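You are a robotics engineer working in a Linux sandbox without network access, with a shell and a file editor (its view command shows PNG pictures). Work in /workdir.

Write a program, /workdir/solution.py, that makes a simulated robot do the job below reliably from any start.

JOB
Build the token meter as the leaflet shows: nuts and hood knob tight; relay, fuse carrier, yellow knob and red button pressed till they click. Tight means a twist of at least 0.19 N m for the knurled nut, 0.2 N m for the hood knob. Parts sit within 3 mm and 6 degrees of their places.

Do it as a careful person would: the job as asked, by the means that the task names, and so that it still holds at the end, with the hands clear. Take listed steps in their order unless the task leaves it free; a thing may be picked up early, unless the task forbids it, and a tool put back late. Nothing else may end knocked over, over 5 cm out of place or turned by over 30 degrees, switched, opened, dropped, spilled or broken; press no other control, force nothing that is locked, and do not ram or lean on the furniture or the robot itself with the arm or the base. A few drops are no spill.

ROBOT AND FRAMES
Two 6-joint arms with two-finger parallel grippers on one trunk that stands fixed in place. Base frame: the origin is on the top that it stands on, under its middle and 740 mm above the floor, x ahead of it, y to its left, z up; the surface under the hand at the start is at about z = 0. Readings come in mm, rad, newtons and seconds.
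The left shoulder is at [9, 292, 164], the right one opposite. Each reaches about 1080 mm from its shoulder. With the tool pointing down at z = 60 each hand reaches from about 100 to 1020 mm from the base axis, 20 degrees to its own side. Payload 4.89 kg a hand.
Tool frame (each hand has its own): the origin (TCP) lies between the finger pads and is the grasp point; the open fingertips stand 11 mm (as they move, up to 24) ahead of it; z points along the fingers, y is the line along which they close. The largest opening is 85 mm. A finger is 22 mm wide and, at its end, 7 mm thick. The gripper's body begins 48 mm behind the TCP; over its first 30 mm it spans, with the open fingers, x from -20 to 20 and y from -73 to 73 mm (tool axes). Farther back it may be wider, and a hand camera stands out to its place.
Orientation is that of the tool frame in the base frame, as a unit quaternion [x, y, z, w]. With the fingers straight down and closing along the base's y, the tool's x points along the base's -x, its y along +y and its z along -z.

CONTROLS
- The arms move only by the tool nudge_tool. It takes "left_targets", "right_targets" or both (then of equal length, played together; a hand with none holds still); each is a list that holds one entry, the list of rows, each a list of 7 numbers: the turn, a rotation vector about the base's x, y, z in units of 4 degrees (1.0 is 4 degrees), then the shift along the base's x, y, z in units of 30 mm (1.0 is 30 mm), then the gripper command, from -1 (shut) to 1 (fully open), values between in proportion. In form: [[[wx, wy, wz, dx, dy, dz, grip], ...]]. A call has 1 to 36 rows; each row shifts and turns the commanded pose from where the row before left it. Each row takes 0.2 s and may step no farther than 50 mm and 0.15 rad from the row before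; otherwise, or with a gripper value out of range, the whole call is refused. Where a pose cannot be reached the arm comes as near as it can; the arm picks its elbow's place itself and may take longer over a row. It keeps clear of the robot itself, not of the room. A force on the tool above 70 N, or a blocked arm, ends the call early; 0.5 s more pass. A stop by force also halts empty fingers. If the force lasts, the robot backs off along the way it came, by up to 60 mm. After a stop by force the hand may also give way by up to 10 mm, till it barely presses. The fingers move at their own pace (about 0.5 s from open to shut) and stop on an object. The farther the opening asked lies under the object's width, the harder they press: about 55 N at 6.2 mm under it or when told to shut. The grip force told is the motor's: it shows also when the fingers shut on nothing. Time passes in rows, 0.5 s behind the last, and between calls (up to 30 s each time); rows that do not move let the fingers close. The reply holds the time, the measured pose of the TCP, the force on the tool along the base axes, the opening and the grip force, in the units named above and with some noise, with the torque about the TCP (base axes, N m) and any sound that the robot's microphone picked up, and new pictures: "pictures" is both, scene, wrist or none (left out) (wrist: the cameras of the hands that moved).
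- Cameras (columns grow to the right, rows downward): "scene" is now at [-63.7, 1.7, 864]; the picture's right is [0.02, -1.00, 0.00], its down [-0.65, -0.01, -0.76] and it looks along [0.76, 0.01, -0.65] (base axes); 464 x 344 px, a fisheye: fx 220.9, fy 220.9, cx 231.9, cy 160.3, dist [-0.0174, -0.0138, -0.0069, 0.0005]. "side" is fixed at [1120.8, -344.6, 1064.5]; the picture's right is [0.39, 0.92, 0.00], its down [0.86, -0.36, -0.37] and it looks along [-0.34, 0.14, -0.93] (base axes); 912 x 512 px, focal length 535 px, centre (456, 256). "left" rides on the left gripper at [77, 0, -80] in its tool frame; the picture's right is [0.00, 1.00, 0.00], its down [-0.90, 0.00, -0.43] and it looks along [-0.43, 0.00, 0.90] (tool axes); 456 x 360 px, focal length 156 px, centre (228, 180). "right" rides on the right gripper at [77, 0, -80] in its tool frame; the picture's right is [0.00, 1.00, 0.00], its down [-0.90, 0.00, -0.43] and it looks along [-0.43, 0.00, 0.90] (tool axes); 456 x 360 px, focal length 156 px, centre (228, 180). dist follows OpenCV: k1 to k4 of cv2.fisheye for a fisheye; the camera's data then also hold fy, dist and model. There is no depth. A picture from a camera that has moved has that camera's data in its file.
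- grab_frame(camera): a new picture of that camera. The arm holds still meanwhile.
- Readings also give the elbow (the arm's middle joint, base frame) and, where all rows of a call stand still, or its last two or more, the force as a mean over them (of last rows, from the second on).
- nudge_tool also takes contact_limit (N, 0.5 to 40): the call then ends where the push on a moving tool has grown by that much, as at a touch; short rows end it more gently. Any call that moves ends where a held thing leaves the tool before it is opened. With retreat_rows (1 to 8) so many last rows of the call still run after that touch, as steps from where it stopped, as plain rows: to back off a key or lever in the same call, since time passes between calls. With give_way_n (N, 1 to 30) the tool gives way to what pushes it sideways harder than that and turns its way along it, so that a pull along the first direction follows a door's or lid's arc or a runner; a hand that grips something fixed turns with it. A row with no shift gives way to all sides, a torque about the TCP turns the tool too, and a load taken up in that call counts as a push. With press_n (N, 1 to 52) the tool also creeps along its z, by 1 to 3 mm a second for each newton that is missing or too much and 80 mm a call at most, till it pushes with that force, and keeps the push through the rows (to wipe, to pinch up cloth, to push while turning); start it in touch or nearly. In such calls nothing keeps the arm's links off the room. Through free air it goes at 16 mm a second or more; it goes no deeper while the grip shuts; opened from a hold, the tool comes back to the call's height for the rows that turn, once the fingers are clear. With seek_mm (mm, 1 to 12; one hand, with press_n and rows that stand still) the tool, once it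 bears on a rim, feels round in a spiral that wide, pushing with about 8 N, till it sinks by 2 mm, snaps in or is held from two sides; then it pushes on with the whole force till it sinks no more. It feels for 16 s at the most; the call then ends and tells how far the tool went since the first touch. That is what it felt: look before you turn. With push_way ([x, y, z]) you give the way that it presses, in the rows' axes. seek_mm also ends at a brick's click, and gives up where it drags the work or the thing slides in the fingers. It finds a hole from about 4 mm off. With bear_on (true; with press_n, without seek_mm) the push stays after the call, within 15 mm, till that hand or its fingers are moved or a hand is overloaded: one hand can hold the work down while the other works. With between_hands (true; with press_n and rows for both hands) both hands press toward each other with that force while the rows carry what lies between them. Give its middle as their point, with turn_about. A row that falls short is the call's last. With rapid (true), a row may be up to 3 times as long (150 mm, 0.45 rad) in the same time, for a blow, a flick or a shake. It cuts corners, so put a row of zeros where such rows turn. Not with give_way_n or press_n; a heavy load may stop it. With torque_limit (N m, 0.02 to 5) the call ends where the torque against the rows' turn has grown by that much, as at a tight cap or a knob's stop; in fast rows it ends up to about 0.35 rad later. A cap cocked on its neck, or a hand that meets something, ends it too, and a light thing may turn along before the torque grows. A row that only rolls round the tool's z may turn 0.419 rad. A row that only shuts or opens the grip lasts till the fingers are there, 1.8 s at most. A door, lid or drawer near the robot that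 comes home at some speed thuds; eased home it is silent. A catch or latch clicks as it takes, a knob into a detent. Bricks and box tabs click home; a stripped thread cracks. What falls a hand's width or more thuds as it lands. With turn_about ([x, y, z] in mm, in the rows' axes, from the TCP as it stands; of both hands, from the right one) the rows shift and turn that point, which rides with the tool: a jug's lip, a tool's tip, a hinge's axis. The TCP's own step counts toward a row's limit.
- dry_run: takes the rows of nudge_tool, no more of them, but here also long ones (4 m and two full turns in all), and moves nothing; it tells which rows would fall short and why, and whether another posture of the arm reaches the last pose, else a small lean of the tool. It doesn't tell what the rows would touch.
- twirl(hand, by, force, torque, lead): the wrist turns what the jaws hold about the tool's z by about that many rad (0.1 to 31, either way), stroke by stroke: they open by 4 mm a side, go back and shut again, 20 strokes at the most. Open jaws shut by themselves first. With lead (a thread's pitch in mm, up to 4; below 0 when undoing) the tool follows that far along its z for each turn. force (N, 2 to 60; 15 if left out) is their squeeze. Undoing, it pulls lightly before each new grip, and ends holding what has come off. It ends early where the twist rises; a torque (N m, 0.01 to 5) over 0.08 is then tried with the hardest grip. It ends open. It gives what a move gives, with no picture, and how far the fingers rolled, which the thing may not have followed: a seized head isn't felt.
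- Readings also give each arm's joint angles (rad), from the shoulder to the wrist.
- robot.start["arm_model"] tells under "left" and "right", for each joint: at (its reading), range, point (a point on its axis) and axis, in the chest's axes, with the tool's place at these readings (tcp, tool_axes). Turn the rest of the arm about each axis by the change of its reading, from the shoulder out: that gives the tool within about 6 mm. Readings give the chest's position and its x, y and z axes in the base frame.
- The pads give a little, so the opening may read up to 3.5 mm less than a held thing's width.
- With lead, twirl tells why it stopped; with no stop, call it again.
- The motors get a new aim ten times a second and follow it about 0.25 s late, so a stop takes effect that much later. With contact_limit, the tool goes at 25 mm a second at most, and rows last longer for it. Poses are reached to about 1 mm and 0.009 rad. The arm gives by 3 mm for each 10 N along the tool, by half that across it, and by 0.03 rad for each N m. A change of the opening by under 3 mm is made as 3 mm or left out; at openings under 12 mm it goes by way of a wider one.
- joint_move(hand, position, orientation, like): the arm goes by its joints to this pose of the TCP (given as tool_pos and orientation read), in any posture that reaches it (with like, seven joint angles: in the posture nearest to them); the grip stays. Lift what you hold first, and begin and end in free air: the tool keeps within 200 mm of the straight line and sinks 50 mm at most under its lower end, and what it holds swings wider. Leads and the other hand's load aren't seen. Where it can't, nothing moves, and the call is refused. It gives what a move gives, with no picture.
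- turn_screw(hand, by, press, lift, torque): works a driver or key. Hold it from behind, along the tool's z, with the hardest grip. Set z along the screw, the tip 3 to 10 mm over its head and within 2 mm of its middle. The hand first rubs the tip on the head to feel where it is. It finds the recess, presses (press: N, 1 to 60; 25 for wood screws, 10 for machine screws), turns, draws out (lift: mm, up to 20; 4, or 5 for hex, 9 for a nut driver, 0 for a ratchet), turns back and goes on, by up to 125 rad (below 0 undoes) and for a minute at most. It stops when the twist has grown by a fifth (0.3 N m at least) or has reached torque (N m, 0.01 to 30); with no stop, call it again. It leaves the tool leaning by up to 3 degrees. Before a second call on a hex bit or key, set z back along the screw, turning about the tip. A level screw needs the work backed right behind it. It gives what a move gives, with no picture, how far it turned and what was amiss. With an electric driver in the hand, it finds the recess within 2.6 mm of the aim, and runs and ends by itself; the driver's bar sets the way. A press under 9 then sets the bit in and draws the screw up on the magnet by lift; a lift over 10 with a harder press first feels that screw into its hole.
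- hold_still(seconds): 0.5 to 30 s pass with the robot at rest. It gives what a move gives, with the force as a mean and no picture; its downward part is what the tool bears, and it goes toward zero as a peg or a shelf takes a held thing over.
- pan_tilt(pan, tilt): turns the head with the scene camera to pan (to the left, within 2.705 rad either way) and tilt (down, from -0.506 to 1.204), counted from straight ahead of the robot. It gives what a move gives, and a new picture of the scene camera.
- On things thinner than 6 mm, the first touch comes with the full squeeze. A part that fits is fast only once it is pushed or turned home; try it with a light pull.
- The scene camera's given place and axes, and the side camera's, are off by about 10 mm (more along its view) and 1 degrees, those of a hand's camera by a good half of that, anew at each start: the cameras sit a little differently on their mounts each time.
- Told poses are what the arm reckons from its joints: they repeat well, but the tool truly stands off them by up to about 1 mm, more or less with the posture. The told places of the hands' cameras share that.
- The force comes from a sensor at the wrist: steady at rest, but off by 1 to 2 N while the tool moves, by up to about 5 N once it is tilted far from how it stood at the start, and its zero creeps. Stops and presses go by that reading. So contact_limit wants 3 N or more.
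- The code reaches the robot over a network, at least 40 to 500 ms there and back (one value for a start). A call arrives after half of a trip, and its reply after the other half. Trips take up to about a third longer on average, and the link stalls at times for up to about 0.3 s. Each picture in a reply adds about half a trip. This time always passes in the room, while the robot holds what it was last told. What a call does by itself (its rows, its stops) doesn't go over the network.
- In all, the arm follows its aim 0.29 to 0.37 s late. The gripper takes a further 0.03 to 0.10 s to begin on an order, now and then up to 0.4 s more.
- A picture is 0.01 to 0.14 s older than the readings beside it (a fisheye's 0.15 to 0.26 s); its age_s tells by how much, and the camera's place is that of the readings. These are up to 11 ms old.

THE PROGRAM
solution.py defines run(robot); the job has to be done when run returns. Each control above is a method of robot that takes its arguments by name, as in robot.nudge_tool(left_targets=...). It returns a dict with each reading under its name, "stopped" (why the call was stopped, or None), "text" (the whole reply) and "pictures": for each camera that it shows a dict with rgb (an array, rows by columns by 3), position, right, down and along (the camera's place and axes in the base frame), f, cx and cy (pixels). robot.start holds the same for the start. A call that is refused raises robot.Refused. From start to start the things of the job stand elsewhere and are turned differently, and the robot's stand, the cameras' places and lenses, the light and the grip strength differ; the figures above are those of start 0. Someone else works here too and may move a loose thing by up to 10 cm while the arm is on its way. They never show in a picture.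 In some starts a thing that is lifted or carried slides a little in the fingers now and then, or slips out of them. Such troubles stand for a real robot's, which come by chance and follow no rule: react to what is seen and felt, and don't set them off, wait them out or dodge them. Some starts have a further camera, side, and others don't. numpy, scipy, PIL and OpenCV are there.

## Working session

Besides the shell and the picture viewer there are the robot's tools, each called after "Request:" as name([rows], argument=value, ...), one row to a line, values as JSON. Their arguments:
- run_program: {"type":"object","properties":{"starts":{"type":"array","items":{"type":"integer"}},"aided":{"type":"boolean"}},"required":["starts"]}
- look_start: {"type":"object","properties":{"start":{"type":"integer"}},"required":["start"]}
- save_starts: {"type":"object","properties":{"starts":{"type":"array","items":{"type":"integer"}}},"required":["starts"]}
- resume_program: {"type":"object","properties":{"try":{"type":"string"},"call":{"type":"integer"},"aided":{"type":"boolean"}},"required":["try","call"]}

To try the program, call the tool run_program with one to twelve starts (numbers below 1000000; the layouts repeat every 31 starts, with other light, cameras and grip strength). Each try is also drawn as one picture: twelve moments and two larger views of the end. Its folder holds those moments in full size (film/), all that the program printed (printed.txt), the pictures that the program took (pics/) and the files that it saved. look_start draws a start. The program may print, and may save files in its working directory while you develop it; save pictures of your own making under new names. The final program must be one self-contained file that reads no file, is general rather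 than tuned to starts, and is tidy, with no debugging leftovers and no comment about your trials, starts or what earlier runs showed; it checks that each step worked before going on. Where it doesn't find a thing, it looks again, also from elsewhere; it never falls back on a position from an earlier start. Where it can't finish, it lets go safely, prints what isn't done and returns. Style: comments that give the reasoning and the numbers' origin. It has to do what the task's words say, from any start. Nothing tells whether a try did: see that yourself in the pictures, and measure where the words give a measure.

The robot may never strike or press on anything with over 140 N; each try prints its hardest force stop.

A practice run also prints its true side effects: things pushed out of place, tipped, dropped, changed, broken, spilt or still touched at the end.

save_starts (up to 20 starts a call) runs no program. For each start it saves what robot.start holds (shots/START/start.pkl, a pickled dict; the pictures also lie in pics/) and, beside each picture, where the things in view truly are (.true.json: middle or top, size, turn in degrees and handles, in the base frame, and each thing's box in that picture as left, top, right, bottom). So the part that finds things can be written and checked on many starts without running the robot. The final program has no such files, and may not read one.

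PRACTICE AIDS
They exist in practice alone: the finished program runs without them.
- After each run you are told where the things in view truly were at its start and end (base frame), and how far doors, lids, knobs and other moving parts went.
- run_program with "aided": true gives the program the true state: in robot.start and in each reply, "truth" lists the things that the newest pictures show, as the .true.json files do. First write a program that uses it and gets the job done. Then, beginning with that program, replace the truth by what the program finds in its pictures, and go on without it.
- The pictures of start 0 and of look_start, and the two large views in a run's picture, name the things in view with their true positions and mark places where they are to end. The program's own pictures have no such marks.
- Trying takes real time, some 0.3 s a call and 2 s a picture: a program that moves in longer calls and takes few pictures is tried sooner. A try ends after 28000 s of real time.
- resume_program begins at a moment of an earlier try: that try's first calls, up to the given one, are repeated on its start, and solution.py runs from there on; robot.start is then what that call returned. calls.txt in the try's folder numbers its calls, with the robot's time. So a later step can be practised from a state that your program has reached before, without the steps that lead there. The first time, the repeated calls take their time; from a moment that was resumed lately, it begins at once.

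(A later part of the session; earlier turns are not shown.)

```bash
cd /workdir && ls && wc -l src/* dev/*
```

```text
build.py
dev
pics
runs
shots
solution.py
src
src_ctx3
src_ctx4
src_ctx5
start0
summ.py
    100 src/m1_geometry.py
    222 src/m2_parts.py
    139 src/m3_edges.py
    184 src/m4_planning.py
    199 src/m5_grasps.py
    127 src/m6_hand.py
    171 src/m6a_colour.py
    216 src/m7_bench.py
    467 src/m8_job.py
     53 dev/aided.py
     36 dev/ba.py
     42 dev/base.py
      9 dev/bv.py
     26 dev/bv2.py
     45 dev/c1.py
     23 dev/c2.py
      4 dev/cache_0.pkl
      2 dev/cache_1.pkl
      4 dev/cache_10.pkl
      0 dev/cache_11.pkl
      0 dev/cache_2.pkl
      2 dev/cache_3.pkl
      1 dev/cache_4.pkl
      0 dev/cache_5.pkl
      3 dev/cache_6.pkl
      4 dev/cache_7.pkl
      0 dev/cache_8.pkl
      0 dev/cache_9.pkl
     20 dev/cam.py
     34 dev/col.py
     14 dev/col2.py
   3806 dev/colours.pkl
     24 dev/crops.py
     15 dev/d1.py
     11 dev/d2.py
     11 dev/d3.py
     10 dev/d4.py
     56 dev/dimfit.py
     14 dev/e1.py
     24 dev/e2.py
     66 dev/e3.py
     29 dev/e4.py
     58 dev/e5.py
     36 dev/e6.py
     25 dev/e7.py
     13 dev/e8.py
     19 dev/f_fing.py
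     43 dev/f_parts.py
     24 dev/f_plate.py
     12 dev/f_plate2.py
     41 dev/hooks.py
      9 dev/hooks2.py
     59 dev/kin.py
     13 dev/l1.py
     13 dev/l2.py
      3 dev/lg.sh
     23 dev/lib.py
     12 dev/mkstate.py
      8 dev/mkworld.py
     17 dev/mont.py
      1 dev/opt.py
     51 dev/pa.py
     74 dev/plate_d.pkl
    145 dev/plate_d2.pkl
      2 dev/plates.pkl
     25 dev/plates.py
     22 dev/r1.py
     13 dev/s16.py
     12 dev/st.py
      1 dev/state.py
     22 dev/surv.py
     18 dev/sv.py
      6 dev/t1.py
     20 dev/t2.py
     25 dev/t3.py
     10 dev/t4.py
      6 dev/truth.py
      5 dev/v1.py
    108 dev/vis0.py
     12 dev/vw.py
      2 dev/world.txt
     19 dev/x1.py
   7240 total
```

```bash
cd /workdir && cat src/m1_geometry.py src/m2_parts.py
```

```text
"""Builds the token meter in the leaflet's order, guided by the hand cameras and the wrist forces.

Lengths are in mm, angles in degrees, forces in N. A pose is a 4 x 4 matrix.
"""
import contextlib
import functools
import itertools
import math
import re
from dataclasses import dataclass

import cv2
import numpy as np
from scipy.spatial.transform import Rotation


class Trouble(Exception):
    """A step did not work out. The message says what was seen or felt."""


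class Slipped(Trouble):
    """The part fell out of the fingers."""


# ---------------------------------------------------------------- geometry

def pose(position=(0, 0, 0), axes=np.eye(3)):
    T = np.eye(4)
    T[:3, :3], T[:3, 3] = axes, position
    return T


def turn(axis, angle):
    return pose(axes=Rotation.from_euler(axis, angle, degrees=True).as_matrix())


def shift(x=0.0, y=0.0, z=0.0):
    return pose((x, y, z))


def flat(x, y, yaw=0.0, z=0.0):
    return shift(x, y, z) @ turn('z', yaw)


def nudged(T, step):
    """T shifted along its own axes by step[:3] and turned about them by step[3:]."""
    return T @ pose(step[:3], Rotation.from_rotvec(np.radians(step[3:])).as_matrix())


def change(A, B):
    """The step by which A is nudged to B."""
    T = inv(A) @ B
    return np.r_[T[:3, 3], Rotation.from_matrix(T[:3, :3]).as_rotvec(degrees=True)]


def inv(T):
    return np.linalg.inv(T)


def apply(T, points):
    return np.asarray(points, float) @ T[:3, :3].T + T[:3, 3]


def unit(v):
    return v / np.maximum(np.linalg.norm(v, axis=-1, keepdims=True), 1e-9)


def yaw_of(T):
    return math.degrees(math.atan2(T[1, 0], T[0, 0]))


def apart(A, B):
    """Distance and angle between two poses."""
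    return (np.linalg.norm(A[:3, 3] - B[:3, 3]),
            math.degrees(Rotation.from_matrix(A[:3, :3].T @ B[:3, :3]).magnitude()))


def box(x, y, size_x, size_y, z0, z1):
    """An upright box, as its lowest and its highest corner."""
    return (x - size_x / 2, y - size_y / 2, z0, x + size_x / 2, y + size_y / 2, z1)


def loop(x, y, size_x, size_y, z):
    """The four sides of a level rectangle."""
    corners = [(x + i * size_x / 2, y + j * size_y / 2, z)
               for i, j in ((-1, -1), (1, -1), (1, 1), (-1, 1))]
    return [(corners[k - 1], corners[k]) for k in range(4)]


def box_lines(b):
    outline = ((b[0] + b[3]) / 2, (b[1] + b[4]) / 2, b[3] - b[0], b[4] - b[1])
    low, high = loop(*outline, b[2]), loop(*outline, b[5])
    return low + high + [(a[0], c[0]) for a, c in zip(low, high)]


def walls(x, y, size_x, size_y, thick, z0, z1):
    """The four boxes that make an open frame."""
    dx, dy = (size_x - thick) / 2, (size_y - thick) / 2
    return ([box(x + s * dx, y, thick, size_y, z0, z1) for s in (-1, 1)]
            + [box(x, y + s * dy, size_x, thick, z0, z1) for s in (-1, 1)])


# ---------------------------------------------------------------- the parts

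class Shape:
    """What a camera can see of a thing.

    boxes and upright rods (x, y, radius, z0, z1) are solids with sharp edges; fill are boxes that
    only hide; lines and level rings (x, y, radius, z) are further edges.
    """

    def __init__(self, boxes=(), rods=(), lines=(), rings=(), fill=()):
        self.boxes = np.array([*boxes, *fill], float).reshape(-1, 6)
        self.rods = np.array(rods, float).reshape(-1, 5)
        self.lines = np.array([*(line for b in boxes for line in box_lines(b)), *lines], float)
        self.rings = [*rings, *((x, y, r, z) for x, y, r, *ends in rods for z in ends)]

    def edges(self, eye, spacing):
        """Points along the edges as seen from eye, and the edges' directions there."""
        lines = list(self.lines)
        for x, y, r, *ends in self.rods:
            d = eye[:2] - (x, y)
            if np.hypot(*d) > 1.2 * r:
                for s in (-1, 1):
                    a = math.atan2(d[1], d[0]) + s * math.acos(r / np.hypot(*d))
                    lines.append(np.array([(x + r * math.cos(a), y + r * math.sin(a), z)
                                           for z in ends]))
        points, tangents = [], []
        for a, b in lines:
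            count = round(np.linalg.norm(b - a) / spacing)
            points.append(np.linspace(a, b, count + 2)[1:-1])
            tangents.append(np.tile(unit(b - a), (count, 1)))
        for x, y, r, z in self.rings:
            a = np.linspace(0, 2 * np.pi, max(8, round(2 * np.pi * r / spacing)), endpoint=False)
            points.append(np.c_[x + r * np.cos(a), y + r * np.sin(a), 0 * a + z])
            tangents.append(np.c_[-np.sin(a), np.cos(a), 0 * a])
        return np.vstack(points), np.vstack(tangents)

    def depths(self, eye, rays, grow=0.0):
        """After how many of its lengths each ray meets each solid, grown by that much."""
        rays = np.where(np.abs(rays) < 1e-9, 1e-9, rays)[:, None]
        a, b = (self.boxes[:, :3] - grow - eye) / rays, (self.boxes[:, 3:] + grow - eye) / rays
        centres = self.rods[:, :2] - eye[:2]
        level = (rays[..., :2] ** 2).sum(-1)
        middle = (rays[..., :2] * centres).sum(-1) / level
        miss = ((centres ** 2).sum(-1) - (self.rods[:, 2] + grow) ** 2) / level
        half = np.sqrt(np.maximum(middle ** 2 - miss, 0))
        c, d = ((self.rods[:, k] + s * grow - eye[2]) / rays[..., 2] for k, s in ((3, -1), (4, 1)))
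        enter = np.c_[np.minimum(a, b).max(-1), np.maximum(middle - half, np.minimum(c, d))]
        leave = np.c_[np.maximum(a, b).min(-1), np.minimum(middle + half, np.maximum(c, d))]
        return np.where(np.maximum(enter, 0) < leave, enter, np.inf)

    def hides(self, eye, points, grow=-0.15):
        """Whether the solids stand between the eye and each point."""
        return (self.depths(eye, points - eye, grow) < 1).any(-1)


@dataclass(frozen=True)
class Grip:
    """Fingers that close along an axis of the part, with their tips so high above its foot."""
    axis: str
    width: float
    tips: float
    x: float = 0.0
    y: float = 0.0


@dataclass(eq=False)
class Kind:
    """A kind of part. Its frame lies in the middle of its foot, as it stands in the meter."""
    name: str
    paints: tuple           # that of the shape's first solid, and that of the others
    size: tuple
    shape: Shape
    grips: tuple = ()       # the first one leaves room for the fingers inside the meter
    turns: tuple = (0, 180)  # yaws at which it is the same
    bulk: list = None       # boxes to keep clear of

    def __post_init__(self):
        self.bulk = self.bulk or [box(0, 0, *self.size[:2], 0, self.size[2])]


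def block(name, paint, size, tips):
    """A plug-in block with a lead-in bevel round its foot."""
    x, y, z = size
    lines = loop(0, 0, x - 2.4, y - 2.4, 0)
    return Kind(name, (paint, paint), size, Shape([box(0, 0, x, y, 1.2, z)], lines=lines),
                (Grip('x', x, tips), Grip('y', y, tips)))


def knob(name, paint, width, height, tips):
    return Kind(name, (paint, paint), (width, width, height),
                Shape(rods=[(0, 0, width / 2, 0, height)]), (Grip('y', width, tips),), ROUND)


ROUND = tuple(range(0, 360, 15))
STUDS = ((15, 30), (95, 46))
SHAFT, POST, ROD = (-88, 0), (-25, 0), (100, -3)
RIMS = ((-90, -42, 40.4, 34.4), (-45, -42, 24.2, 30.2), (-8, -42, 16.2, 28.2))
STANDOFFS = ((-104, 56), (-36, 56), (-104, 24), (-36, 24))
PEGS = [box(i * 115.3, j * 70.2, 5.6, 5.6, 8, 19.6) for i in (-1, 1) for j in (-1, 1)]

PLATE = Kind('back plate', ('grey', 'grey'), (248, 158, 8), Shape(
    [box(0, 0, 248, 158, 0, 8), *PEGS],
    [(*at, 4.15, 8, 16) for at in STANDOFFS] + [(*at, 1.8, 16, 22.5) for at in STANDOFFS[:3]]
    + [(*at, 3, 8, 48) for at in STUDS]
    + [(*SHAFT, 6.6, 8, 16), (*SHAFT, 3, 16, 84), (*POST, 3.7, 8, 64), (*POST, 3, 64, 82),
       (*ROD, 6.2, 8, 14), (*ROD, 3, 14, 84)],
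    [line for x, y, a, b in RIMS
     for line in box_lines(box(x, y, a, b, 8, 16)) + loop(x, y, a - 3, b - 3, 16)],
    fill=[wall for rim in RIMS for wall in walls(*rim, 1.5, 8, 16)]),
    turns=(0,),
    bulk=[box(0, 0, 248, 158, 0, 8), *PEGS, *(box(*rim, 0, 16) for rim in RIMS),
          *(box(*at, 8, 8, 0, 22) for at in STANDOFFS), *(box(*at, 8, 8, 0, 50) for at in STUDS),
          *(box(*at, 8, 8, 0, 86) for at in (SHAFT, POST, ROD))])

TRANSFORMER = Kind('transformer', ('black', 'yellow'), (36, 30, 32), Shape(
    [box(0, 0, 36, 30, 0, 26)], lines=loop(0, 0, 18, 29.5, 32),
    fill=[box(0, 0, 18, 29.5, 26, 31.5)]), (Grip('x', 36, 11), Grip('y', 30, 14)))
BOARD = Kind('timer board', ('green', 'black'), (80, 44, 26), Shape(
    [box(0, 0, 80, 44, 0, 2), box(0, 0, 41, 21, 2, 26), box(-31.3, 0, 9, 14, 2, 4)],
    [(31, -5, 2.5, 2, 11), (31, -13, 2.5, 2, 11)],
    rings=[(x + 70, y - 40, 2.8, 2) for x, y in STANDOFFS[:3]]),
    (Grip('x', 41, 13), Grip('y', 21, 10)), (0,),
    [box(0, 0, 80, 44, 0, 3), box(0, 0, 41, 21, 0, 26), box(31, -9, 5, 13, 0, 11)])
RELAY = block('relay', 'blue', (20, 26, 32), 19)
FUSE = block('fuse carrier', 'red', (12, 24, 30), 16)
BLOCKS = (RELAY, FUSE)
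TRACK = Kind('token track', ('white', 'white'), (100, 42, 24), Shape(
    [box(0, 0, 60, 42, 0, 12), box(-40, 0, 20, 42, 0, 24), box(40, 0, 20, 42, 0, 24)],
    [(-18, -12, 2, 12, 19), (4, -12, 2, 12, 19)],
    rings=[(-40, -8, 3.5, 24), (40, 8, 3.5, 24), (12, 9, 7.5, 12)]),
    (Grip('y', 42, 2), Grip('x', 20, 14, 40), Grip('x', 20, 14, -40)), (0,),
    [box(0, 0, 100, 42, 0, 12), box(-40, 0, 20, 42, 0, 24), box(40, 0, 20, 42, 0, 24)])
MAGNET = knob('magnet', 'black', 14, 18, 8.5)
RAIL = Kind('gauge rail', ('brass', 'brass'), (36, 12, 11), Shape(
    [box(0, 0, 36, 12, 0, 11)], rings=[(x, 0, 2.4, 11) for x in (-11, 11)]),
    (Grip('y', 12, 2), Grip('x', 36, 2)))
COVER = Kind('track cover', ('orange', 'orange'), (100, 42, 18), Shape(
    [box(0, 0, 28, 12, 4, 18)], lines=loop(0, 0, 100, 42, 4),
    rings=[(-40, -8, 3.5, 4), (40, 8, 3.5, 4)]),
    (Grip('y', 12, 6), Grip('x', 28, 6)),
    bulk=[box(0, 0, 100, 42, 0, 4), box(0, 0, 28, 12, 0, 18)])
NUT = Kind('knurled nut', ('brass', 'black'), (24.8, 24.8, 15), Shape(
    rods=[(0, 0, 12.2, 6, 15), (0, 0, 7, 0, 6), (0, 0, 3.4, -0.1, 15.1)]),
    (Grip('y', 24.8, 7),), ROUND)
CUP = Kind('cash cup', ('green', 'green'), (80, 44, 40), Shape(
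    lines=loop(0, 0, 80, 44, 0) + loop(0, 0, 80, 44, 40) + loop(0, 0, 76, 40, 40),
    fill=[box(0, 0, 80, 44, 0, 2), *walls(0, 0, 80, 44, 2, 0, 40)]),
    (Grip('y', 44, 15), Grip('y', 44, 26), Grip('x', 80, 24)))
HOOD = Kind('hood', ('beige', 'grey'), (244, 154, 81), Shape(
    [box(0, 0, 244, 154, 0, 61), box(36, 0, 28, 54, 61, 81)],
    lines=loop(-70, 40, 50, 28, 61) + loop(36, 0, 4.8, 29.5, 81),
    rings=[(*at, 4.5, 61) for at in (SHAFT, POST, ROD)]),
    (Grip('x', 30, 63, 36),), (0,), [box(0, 0, 244, 154, 0, 61), box(36, 0, 30, 56, 0, 81)])
HOOD_KNOB = knob('hood knob', 'black', 26.6, 18, 5)
BUTTON = knob('red button', 'red', 18, 18, 5)
MINUTES_KNOB = knob('yellow knob', 'yellow', 24.4, 18, 5)
KNOBS = (HOOD_KNOB, BUTTON, MINUTES_KNOB)

# The leaflet is an A3 board that leans back by 30 degrees from the front edge of a flat foot.
LEAFLET_BOARD = shift(97, 0, 7) @ turn('y', -30)
LEAFLET = Kind('leaflet', ('grey', 'grey'), (198, 420, 265), Shape(
    [box(0, 0, 198, 420, 0, 5)],
    lines=[apply(LEAFLET_BOARD @ turn('y', -90), side) for side in loop(148.5, 0, 297, 420, 0)],
    fill=[box(91 - 0.577 * z, 0, 12, 412, z - 16, z) for z in range(18, 265, 20)]),
    turns=(0,), bulk=[box(0, 0, 198, 420, 0, 6), box(-25, 0, 120, 256, 0, 90)])

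# A charger with four tall handsets stands before the trunk. The boxes are 100 mm wider than it
# is, since the robot does not always stand at the same place along the table.
FURNITURE = [box(140, -15, 200, 360, 0, 125), box(192, -15, 40, 324, 0, 242),
             box(185, 42, 50, 210, 0, 292)]


@dataclass(eq=False)
class Thing:
    kind: Kind
    pose: np.ndarray
    fitted: bool = False
    tumbled: bool = False   # it may lie any way up, aslant or on the meter

    def solids(self, spare=0):
        board = [(shift(z=spare) @ self.pose @ LEAFLET_BOARD, [box(-1, 0, 6, 424, 0, 298)])]
        return [(self.pose, self.kind.bulk), *(board if self.kind is LEAFLET else [])]

    def middle(self):
        return apply(self.pose, (0, 0, self.kind.size[2] / 2))


@dataclass
class Step:
    """A part and its place in the frame of its base.

    The part is clear of its seat when it is entry above that place. Lowered gently, it has found
    the seat if it comes nearer than engaged; on the seat's rim it stops at least 2 mm higher.
    """
    kind: Kind
    place: np.ndarray
    entry: float
    engaged: float = 2.5
    finish: str = 'set'
    base: Kind = PLATE


# The leaflet's order. The magnet goes before the rail, which would leave the fingers no room.
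STEPS = [
    Step(TRANSFORMER, shift(-90, -42, 8), 8),
    Step(BOARD, shift(-70, 40, 16), 8),
    Step(RELAY, shift(-45, -42, 8), 9, 10.5, 'click'),
    Step(FUSE, shift(-8, -42, 8), 9, 10.5, 'click'),
    Step(TRACK, shift(55, 38, 8), 41),
    Step(MAGNET, shift(12, 9, 5), 7, base=TRACK),
    Step(RAIL, shift(-7, -12, 12), 8, base=TRACK),
    Step(COVER, shift(55, 38, 32), 17),
    Step(NUT, shift(*STUDS[0], 36), 12, 8, 'screw'),
    Step(NUT, shift(*STUDS[1], 36), 12, 8, 'screw'),
    Step(CUP, shift(62, -42, 8), 5, 0.8),
    Step(HOOD, shift(0, 0, 8), 20),
    Step(HOOD_KNOB, shift(*POST, 69), 13, 7.6, 'screw'),
    Step(BUTTON, shift(*ROD, 71), 13, 9.5, 'click'),
    Step(MINUTES_KNOB, shift(*SHAFT, 71), 13, 9.5, 'click'),
]
```

```bash
cd /workdir && cat src/m3_edges.py src/m4_planning.py
```

```text
# ---------------------------------------------------------------- fitting edges in pictures

def sample(image, pixels):
    """The colours at any array of picture positions, interpolated."""
    count = pixels.size // 2
    grid = np.resize((pixels - 0.5).astype(np.float32), (count // 1024 + 1, 1024, 2))
    found = cv2.remap(image, grid, None, cv2.INTER_LINEAR, borderMode=cv2.BORDER_REPLICATE)
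    return found.reshape(-1, 3)[:count].reshape(*pixels.shape[:-1], 3)


def edge_offsets(image, pixels, normals, reach):
    """How far along each normal the best edge lies, and how much it is to be trusted (0 to 1)."""
    steps = np.arange(-reach - 1.0, reach + 1.01, 0.5)
    line = pixels[:, None] + steps[:, None] * normals[:, None]
    along = (normals[:, ::-1] * (1, -1))[:, None]
    profile = sum(sample(image, line + k * along) for k in (-1, 0, 1)) / 3
    slope = np.linalg.norm(profile[:, 2:] - profile[:, :-2], axis=-1)
    low, middle, high = slope[:, :-2], slope[:, 1:-1], slope[:, 2:]
    at = steps[2:-2]
    peaks = np.where((middle >= low) & (middle > high), middle, 0)
    best = np.arange(len(pixels)), (peaks * np.exp(-(at / reach) ** 2)).argmax(1)
    low, middle, high = low[best], middle[best], high[best]
    vertex = np.clip(0.25 * (high - low) / np.maximum(2 * middle - low - high, 1e-3), -0.5, 0.5)
    # The grain alone gives slopes of about 5 grey levels a pixel.
    return at[best[1]] + vertex, np.clip((peaks[best] - 5) / 20, 0, 1)


def hand_shape(gap):
    """The fingers, their slanting links and the palm, as they stand in the camera's way."""
    g, t = gap / 2, fingertip(gap)
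    links = [box(0, s * y, 39, 17, z - 8, z + 8)
             for s in (-1, 1) for y, z in np.linspace((13, -78), (g + 8, t - 45), 5)]
    outer = [box(0, s * (g + 36), 27, 44, -100, t - 52) for s in (-1, 1)]
    return Shape(fill=finger_boxes(gap) + links + outer + [box(0, 0, 60, 76, -90, -66)])


def pad_edges(gap):
    """The sharp edges of the two pads that face the camera."""
    g, t = gap / 2 + 0.13, fingertip(gap) + 0.65
    return Shape(lines=[line for s in (-1, 1) for a, b in [(s * g, s * (g + 6.7))] for line in (
        ((11, a, t - 37.5), (11, a, t - 3)), ((11, b, t - 37.5), (11, b, t - 3)),
        ((11, a, t - 37.5), (11, b, t - 37.5)), ((11, a, t - 3), (11, b, t - 3)),
        ((-11, a, t - 37.5), (-11, a, t - 3)), ((-8, a, t), (8, a, t)))])


class View:
    """The newest picture of a hand's camera."""

    def __init__(self, hand):
        picture = hand.reply['pictures'][hand.side]
        self.rgb = picture['rgb'].astype(np.float32)
        self.focal, self.centre = picture['f'], np.array([picture['cx'], picture['cy']])
        axes = np.array([picture[name] for name in ('right', 'down', 'along')]).T
        self.told = pose(picture['position'], Rotation.from_matrix(axes).as_matrix())
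        self.hand, self.tool, self.gap = hand, hand.tool, hand.gap
        self.fingers = hand_shape(self.gap)

    def colours(self):
        return Colours(self.rgb, silhouette(self, self.tool, self.fingers.boxes))

    @property
    def camera(self):
        return self.told @ self.hand.mount

    def project(self, points):
        camera = self.camera
        local = (points - camera[:3, 3]) @ camera[:3, :3]
        return self.focal * local[..., :2] / np.maximum(local[..., 2:], 1) + self.centre

    def shows(self, points, screens):
        """Whether each point lies in the picture and behind none of the (pose, shape) screens."""
        shown = (np.abs(self.project(points) - self.centre) < self.centre - 4).all(-1)
        for T, shape in screens:
            back = inv(T)
            shown[shown] = ~shape.hides(apply(back, self.camera[:3, 3]),
                                        apply(back, points[shown]), 0.8)
        return shown

    def edge_points(self, shape, T, screens):
        """The visible edge points of a shape in the pose T, their pixels and their normals."""
        eye = apply(inv(T), self.camera[:3, 3])
        points, tangents = shape.edges(eye, 2 * np.linalg.norm(eye) / self.focal)
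        shown = ~shape.hides(eye, points) & self.shows(apply(T, points), screens)
        points, tangents = points[shown], tangents[shown]
        pixels = self.project(apply(T, points))
        along = unit(self.project(apply(T, points + 0.1 * tangents)) - pixels)
        return points, pixels, along[:, ::-1] * (1, -1)


def align(sights, spread, reaches):
    """Finds the numbers with which the edges of shapes fall on the edges in pictures.

    sights(numbers) lists (view, shape, pose, screens). The numbers start at 0 and are expected
    within spread. Each round looks for edges within its reach, in pixels. Returns the numbers
    and the share of the visible edges that was found.
    """
    numbers, prior = np.zeros(len(spread)), 0.25 / np.square(spread)
    for reach in reaches:
        varied = [sights(numbers + step) for step in 0.01 * np.eye(len(numbers))]
        slopes, found = [], []
        for k, (view, shape, T, screens) in enumerate(sights(numbers)):
            points, pixels, normals = view.edge_points(shape, T, screens)
            if len(points):
                moved = np.array([view.project(apply(other[k][2], points)) for other in varied])
                slopes.append(((moved - pixels) * normals).sum(-1).T / 0.01)
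                found.append(edge_offsets(view.rgb, pixels, normals, reach))
        if not slopes:
            return numbers, 0.0
        slopes, (offsets, trust), step = np.vstack(slopes), np.hstack(found), 0 * numbers
        for _ in range(6):
            weights = trust / (1 + ((offsets - slopes @ step) / (0.25 * reach)) ** 2)
            step = np.linalg.solve(slopes.T @ (slopes * weights[:, None]) + np.diag(prior),
                                   slopes.T @ (weights * offsets) - prior * numbers)
        numbers = numbers + step
    # A handful of points proves little, so ten are counted as missed.
    return numbers, np.sum(trust * (np.abs(offsets - slopes @ step) < 0.7)) / (len(trust) + 10)


def has_slid(before, after, shape, held):
    """Whether a part has moved in the fingers between two pictures of that hand's camera.

    The pads let it move only in their own plane, which shifts it up or down the picture.
    """
    fingers = [(before.tool, before.fingers)]
    _, pixels, normals = before.edge_points(shape, before.tool @ held, fingers)
    if not len(pixels):
        return False
    offsets, trust = edge_offsets(before.rgb, pixels, normals, 3)
    pixels, weights = pixels + offsets[:, None] * normals, trust * normals[:, 1] ** 2
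    shifts, matches = np.arange(-12, 13), []
    for rows in shifts:
        offsets, trust = edge_offsets(after.rgb, pixels + (0, rows), normals, 1.5)
        matches.append(np.sum(weights * trust * (np.abs(offsets) < 0.7)))
    still = np.abs(shifts) < 2
    note('slide', weights.sum(), np.array(matches).round().astype(int))  #D
    return np.max(matches, where=~still, initial=0) > 1.3 * np.array(matches)[still].max() + 2


# ---------------------------------------------------------------- reach and clearance

DOWN = turn('y', 180)   # fingers straight down, camera on the robot's side
CLEAR = 3.0             # least room between the hand and a thing that it is not to touch


def fingertip(gap):
    """How far the tips stand ahead of the TCP: they swing on links, 11 mm open, 24 mm shut."""
    return math.sqrt(57.5 ** 2 - (gap / 2 - 5.5) ** 2) - 33


def finger_boxes(gap):
    """The pad with its narrower end, its backing and the link behind it, in the tool frame."""
    g, t = gap / 2, fingertip(gap)
    return [b for s in (-1, 1) for b in (box(0, s * (g + 3.5), 22, 7, t - 38, t - 3),
                                         box(0, s * (g + 3.5), 16, 7, t - 3, t),
                                         box(0, s * (g + 10.5), 16, 7, t - 38, t - 7),
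                                         box(0, s * (g + 16), 27, 32, t - 58, t - 38))]


# The gripper's body, its neck and the camera, each with some 3 mm to spare.
HAND_BOXES = [box(0, 0, 44, 150, -100, -47), box(0, 0, 120, 90, -160, -77),
              box(70, 0, 66, 48, -121, -79)]


def arm_posture(side, tools):
    """Solves the arm for a stack of tool poses.

    Returns its links as (start, end, radius), the wrist's roll and the slack to its nearest limit.
    The lengths and side offsets are those of robot.start['arm_model'].
    """
    inward = 1.0 if side == 'right' else -1.0
    base = np.array([60.0, -420.0 * inward, 164.0])
    x, z, tcp = tools[:, :3, 0], tools[:, :3, 2], tools[:, :3, 3]
    wrist = tcp - 242 * z
    d = wrist - base
    radius = np.hypot(d[:, 0], d[:, 1])
    swing = np.arctan2(d[:, 1], d[:, 0]) - inward * np.arcsin(134 / np.maximum(radius, 134))
    ahead = np.c_[np.cos(swing), np.sin(swing), 0 * swing]
    across = np.c_[-np.sin(swing), np.cos(swing), 0 * swing]
    axis = unit(np.cross(z, across))
    knuckle = wrist - 100 * axis
    out, up = ((knuckle - base) * ahead).sum(1), knuckle[:, 2] - base[2]
    span = np.hypot(out, up)
    bend = np.arccos(np.clip((span ** 2 + 425 ** 2 - 392 ** 2) / (2 * 425 * span), -1, 1))
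    rise = (np.arctan2(up, out) + bend)[:, None]
    elbow = base + 425 * (np.cos(rise) * ahead + np.sin(rise) * (0, 0, 1))
    roll = np.degrees(np.arctan2(-(x * np.cross(z, axis)).sum(1), -(x * axis).sum(1)))
    # Near full stretch (817) the elbow drops fast, and the wrist rolls 175 degrees at most.
    slack = np.minimum(np.minimum(span - 250, 812 - span), 2 * (172 - np.abs(roll)))
    n = inward * across
    links = [(base + 138 * n, elbow + 138 * n, 56), (elbow + 10 * n, elbow + 150 * n, 76),
             (0.25 * base + 0.75 * elbow + 138 * n, elbow + 138 * n, 78),
             (elbow + 7 * n, knuckle - 127 * n, 44), (knuckle - 135 * n, knuckle, 50),
             (knuckle - 15 * axis, wrist, 50), (wrist - 15 * z, tcp - 140 * z, 48)]
    return links, roll, slack


class Solids:
    """Boxes in any pose, gathered from (pose, boxes) pairs."""

    def __init__(self, groups):
        boxes = [(T, np.array(b, float)) for T, group in groups for b in group]
        self.centres = np.array([apply(T, (b[:3] + b[3:]) / 2) for T, b in boxes])
        self.axes = np.array([T[:3, :3] for T, _ in boxes])
        self.halves = np.array([(b[3:] - b[:3]) / 2 for _, b in boxes])

    def lowest(self, frames):
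        """The lowest height of these boxes as they ride on each of the frames."""
        up = frames[:, 2, :3]
        hang = (np.abs(up @ self.axes) * self.halves[:, None]).sum(-1)
        return (self.centres @ up.T - hang).min(0) + frames[:, 2, 3]

    def distance_to_points(self, points):
        local = (points.reshape(-1, 3) - self.centres[:, None]) @ self.axes
        outside = np.maximum(np.abs(local) - self.halves[:, None], 0)
        return np.sqrt((outside ** 2).sum(-1).min(0)).reshape(points.shape[:-1])

    def distance_to_solids(self, others, frames):
        """A lower bound on the distance to the others, as they ride on each of the frames."""
        least = np.full(len(frames), np.inf)
        for centre, axes, half in zip(others.centres, others.axes, others.halves):
            at, axes = frames[:, :3, :3] @ centre + frames[:, :3, 3], frames[:, :3, :3] @ axes
            d = self.centres - at[:, None]
            mixed = np.abs(axes.transpose(0, 2, 1)[:, None] @ self.axes)
            there = np.abs(d @ axes) - half - np.einsum('nbij,bj->nbi', mixed, self.halves)
            here = np.abs(np.einsum('nbi,bij->nbj', d, self.axes)) - self.halves - half @ mixed
            gaps = [(np.maximum(side, 0) ** 2).sum(-1) for side in (there, here)]
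            least = np.minimum(least, np.sqrt(np.maximum(*gaps).min(1)))
        return least


def clearance(side, tools, gap, room, load=(), mat=0.0):
    """Room left round the arm, the hand and its load at each tool pose; below 0 out of reach."""
    tools = np.reshape(tools, (-1, 4, 4))
    links, _, least = arm_posture(side, tools)
    reaches = least > 0
    if reaches.any():
        hand = Solids([(np.eye(4), finger_boxes(gap) + HAND_BOXES), *load])
        free = np.minimum(room.distance_to_solids(hand, tools[reaches]),
                          hand.lowest(tools[reaches]) - mat)
        for start, end, radius in links:
            count = 16 if np.linalg.norm(end[0] - start[0]) > 200 else 4
            points = np.linspace(start[reaches], end[reaches], count)
            distance = np.minimum(room.distance_to_points(points), points[..., 2] + 20)
            free = np.minimum(free, distance.min(0) - radius)
        least[reaches] = np.minimum(least[reaches], free)
    return least


def to_chart(side, tool):
    """A tool pose as position, lean and yaw, with the yaw counted on through the wrist's range.

    A straight line in these six numbers never winds the wrist past its stop.
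    """
    z = tool[:3, 2]
    lean = unit(np.array([z[1], -z[0], 0.0])) * math.acos(np.clip(-z[2], -1, 1))
    yaw = yaw_of(pose(axes=Rotation.from_rotvec(-lean).as_matrix()) @ tool @ DOWN)
    rough = -arm_posture(side, tool[None])[1][0]
    return np.r_[tool[:3, 3], np.degrees(lean[:2]), rough + (yaw - rough + 180) % 360 - 180]


def from_chart(points):
    lean = Rotation.from_rotvec(np.radians(np.c_[points[:, 3:5], np.zeros(len(points))]))
    tools = np.tile(np.eye(4), (len(points), 1, 1))
    tools[:, :3, :3] = (lean * Rotation.from_euler('z', points[:, 5:], degrees=True)).as_matrix()
    tools[:, :3, 3] = points[:, :3]
    return tools @ DOWN


def steps_between(a, b, stride, twist):
    """Even steps from a to b on the chart, without a itself."""
    count = max(np.linalg.norm((b - a)[:3]) / stride, np.linalg.norm((b - a)[3:]) / twist, 1)
    return np.linspace(a, b, math.ceil(count) + 1)[1:]


def route(side, start, goal, gap, room, load=()):
    """Corners on the chart of a free way from start to goal, or None.

    The wanted room grows with the distance from either end, so the hand leaves and arrives
    closely but travels well above everything.
    """
    a, b = to_chart(side, start), to_chart(side, goal)
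    at_ends = np.minimum(clearance(side, [start, goal], gap, room, load) - 1, CLEAR)
    # How far the fingers or their load hang below the TCP.
    ends = np.array([start, goal])
    hang = max(ends[:, 2, 3] - Solids([(np.eye(4), finger_boxes(gap)), *load]).lowest(ends))

    def is_free(corners, wanted):
        for p, q in zip(corners, corners[1:]):
            points = steps_between(p, q, 12, 4)
            way = [np.linalg.norm(points - end, axis=1) for end in (a, b)]
            need = np.minimum(np.minimum(*(c + 0.12 * w for c, w in zip(at_ends, way))), wanted)
            if (clearance(side, from_chart(points), gap, room, load) < need).any():
                return False
        return True

    def raised(p, z):
        return np.r_[p[:2], max(p[2], z), p[3:]]

    def drawn_in(p, z):
        return raised(p, z) - (0.4 * max(z - p[2], 0), 0, 0, 0, 0, 0)

    def candidates():
        if np.linalg.norm((a - b)[:2]) < 60 or min(a[2], b[2]) > hang + 110:
            yield [a, b]
        # A load is carried as low as the things allow, so that it cannot fall far.
        for z in hang + np.array((50, 80, 110, 150, 200, 270) if load else (110, 150, 200, 270)):
            yield [a, raised(a, z), raised(b, z), b]
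            yield [a, drawn_in(a, z), drawn_in(b, z), b]
        random = np.random.default_rng(0)
        for _ in range(150):
            p, q = (end + random.normal((0, 0, 50, 0, 0, 0), (25, 25, 30, 6, 6, 10))
                    for end in (a, b))
            middle = random.normal(raised((a + b) / 2, 220), (60, 60, 50, 10, 10, 25))
            yield [a, p, middle, q, b]

    for wanted in (20, 2 * CLEAR):
        for corners in candidates():
            if is_free(corners, wanted):
                return corners
    return None
```

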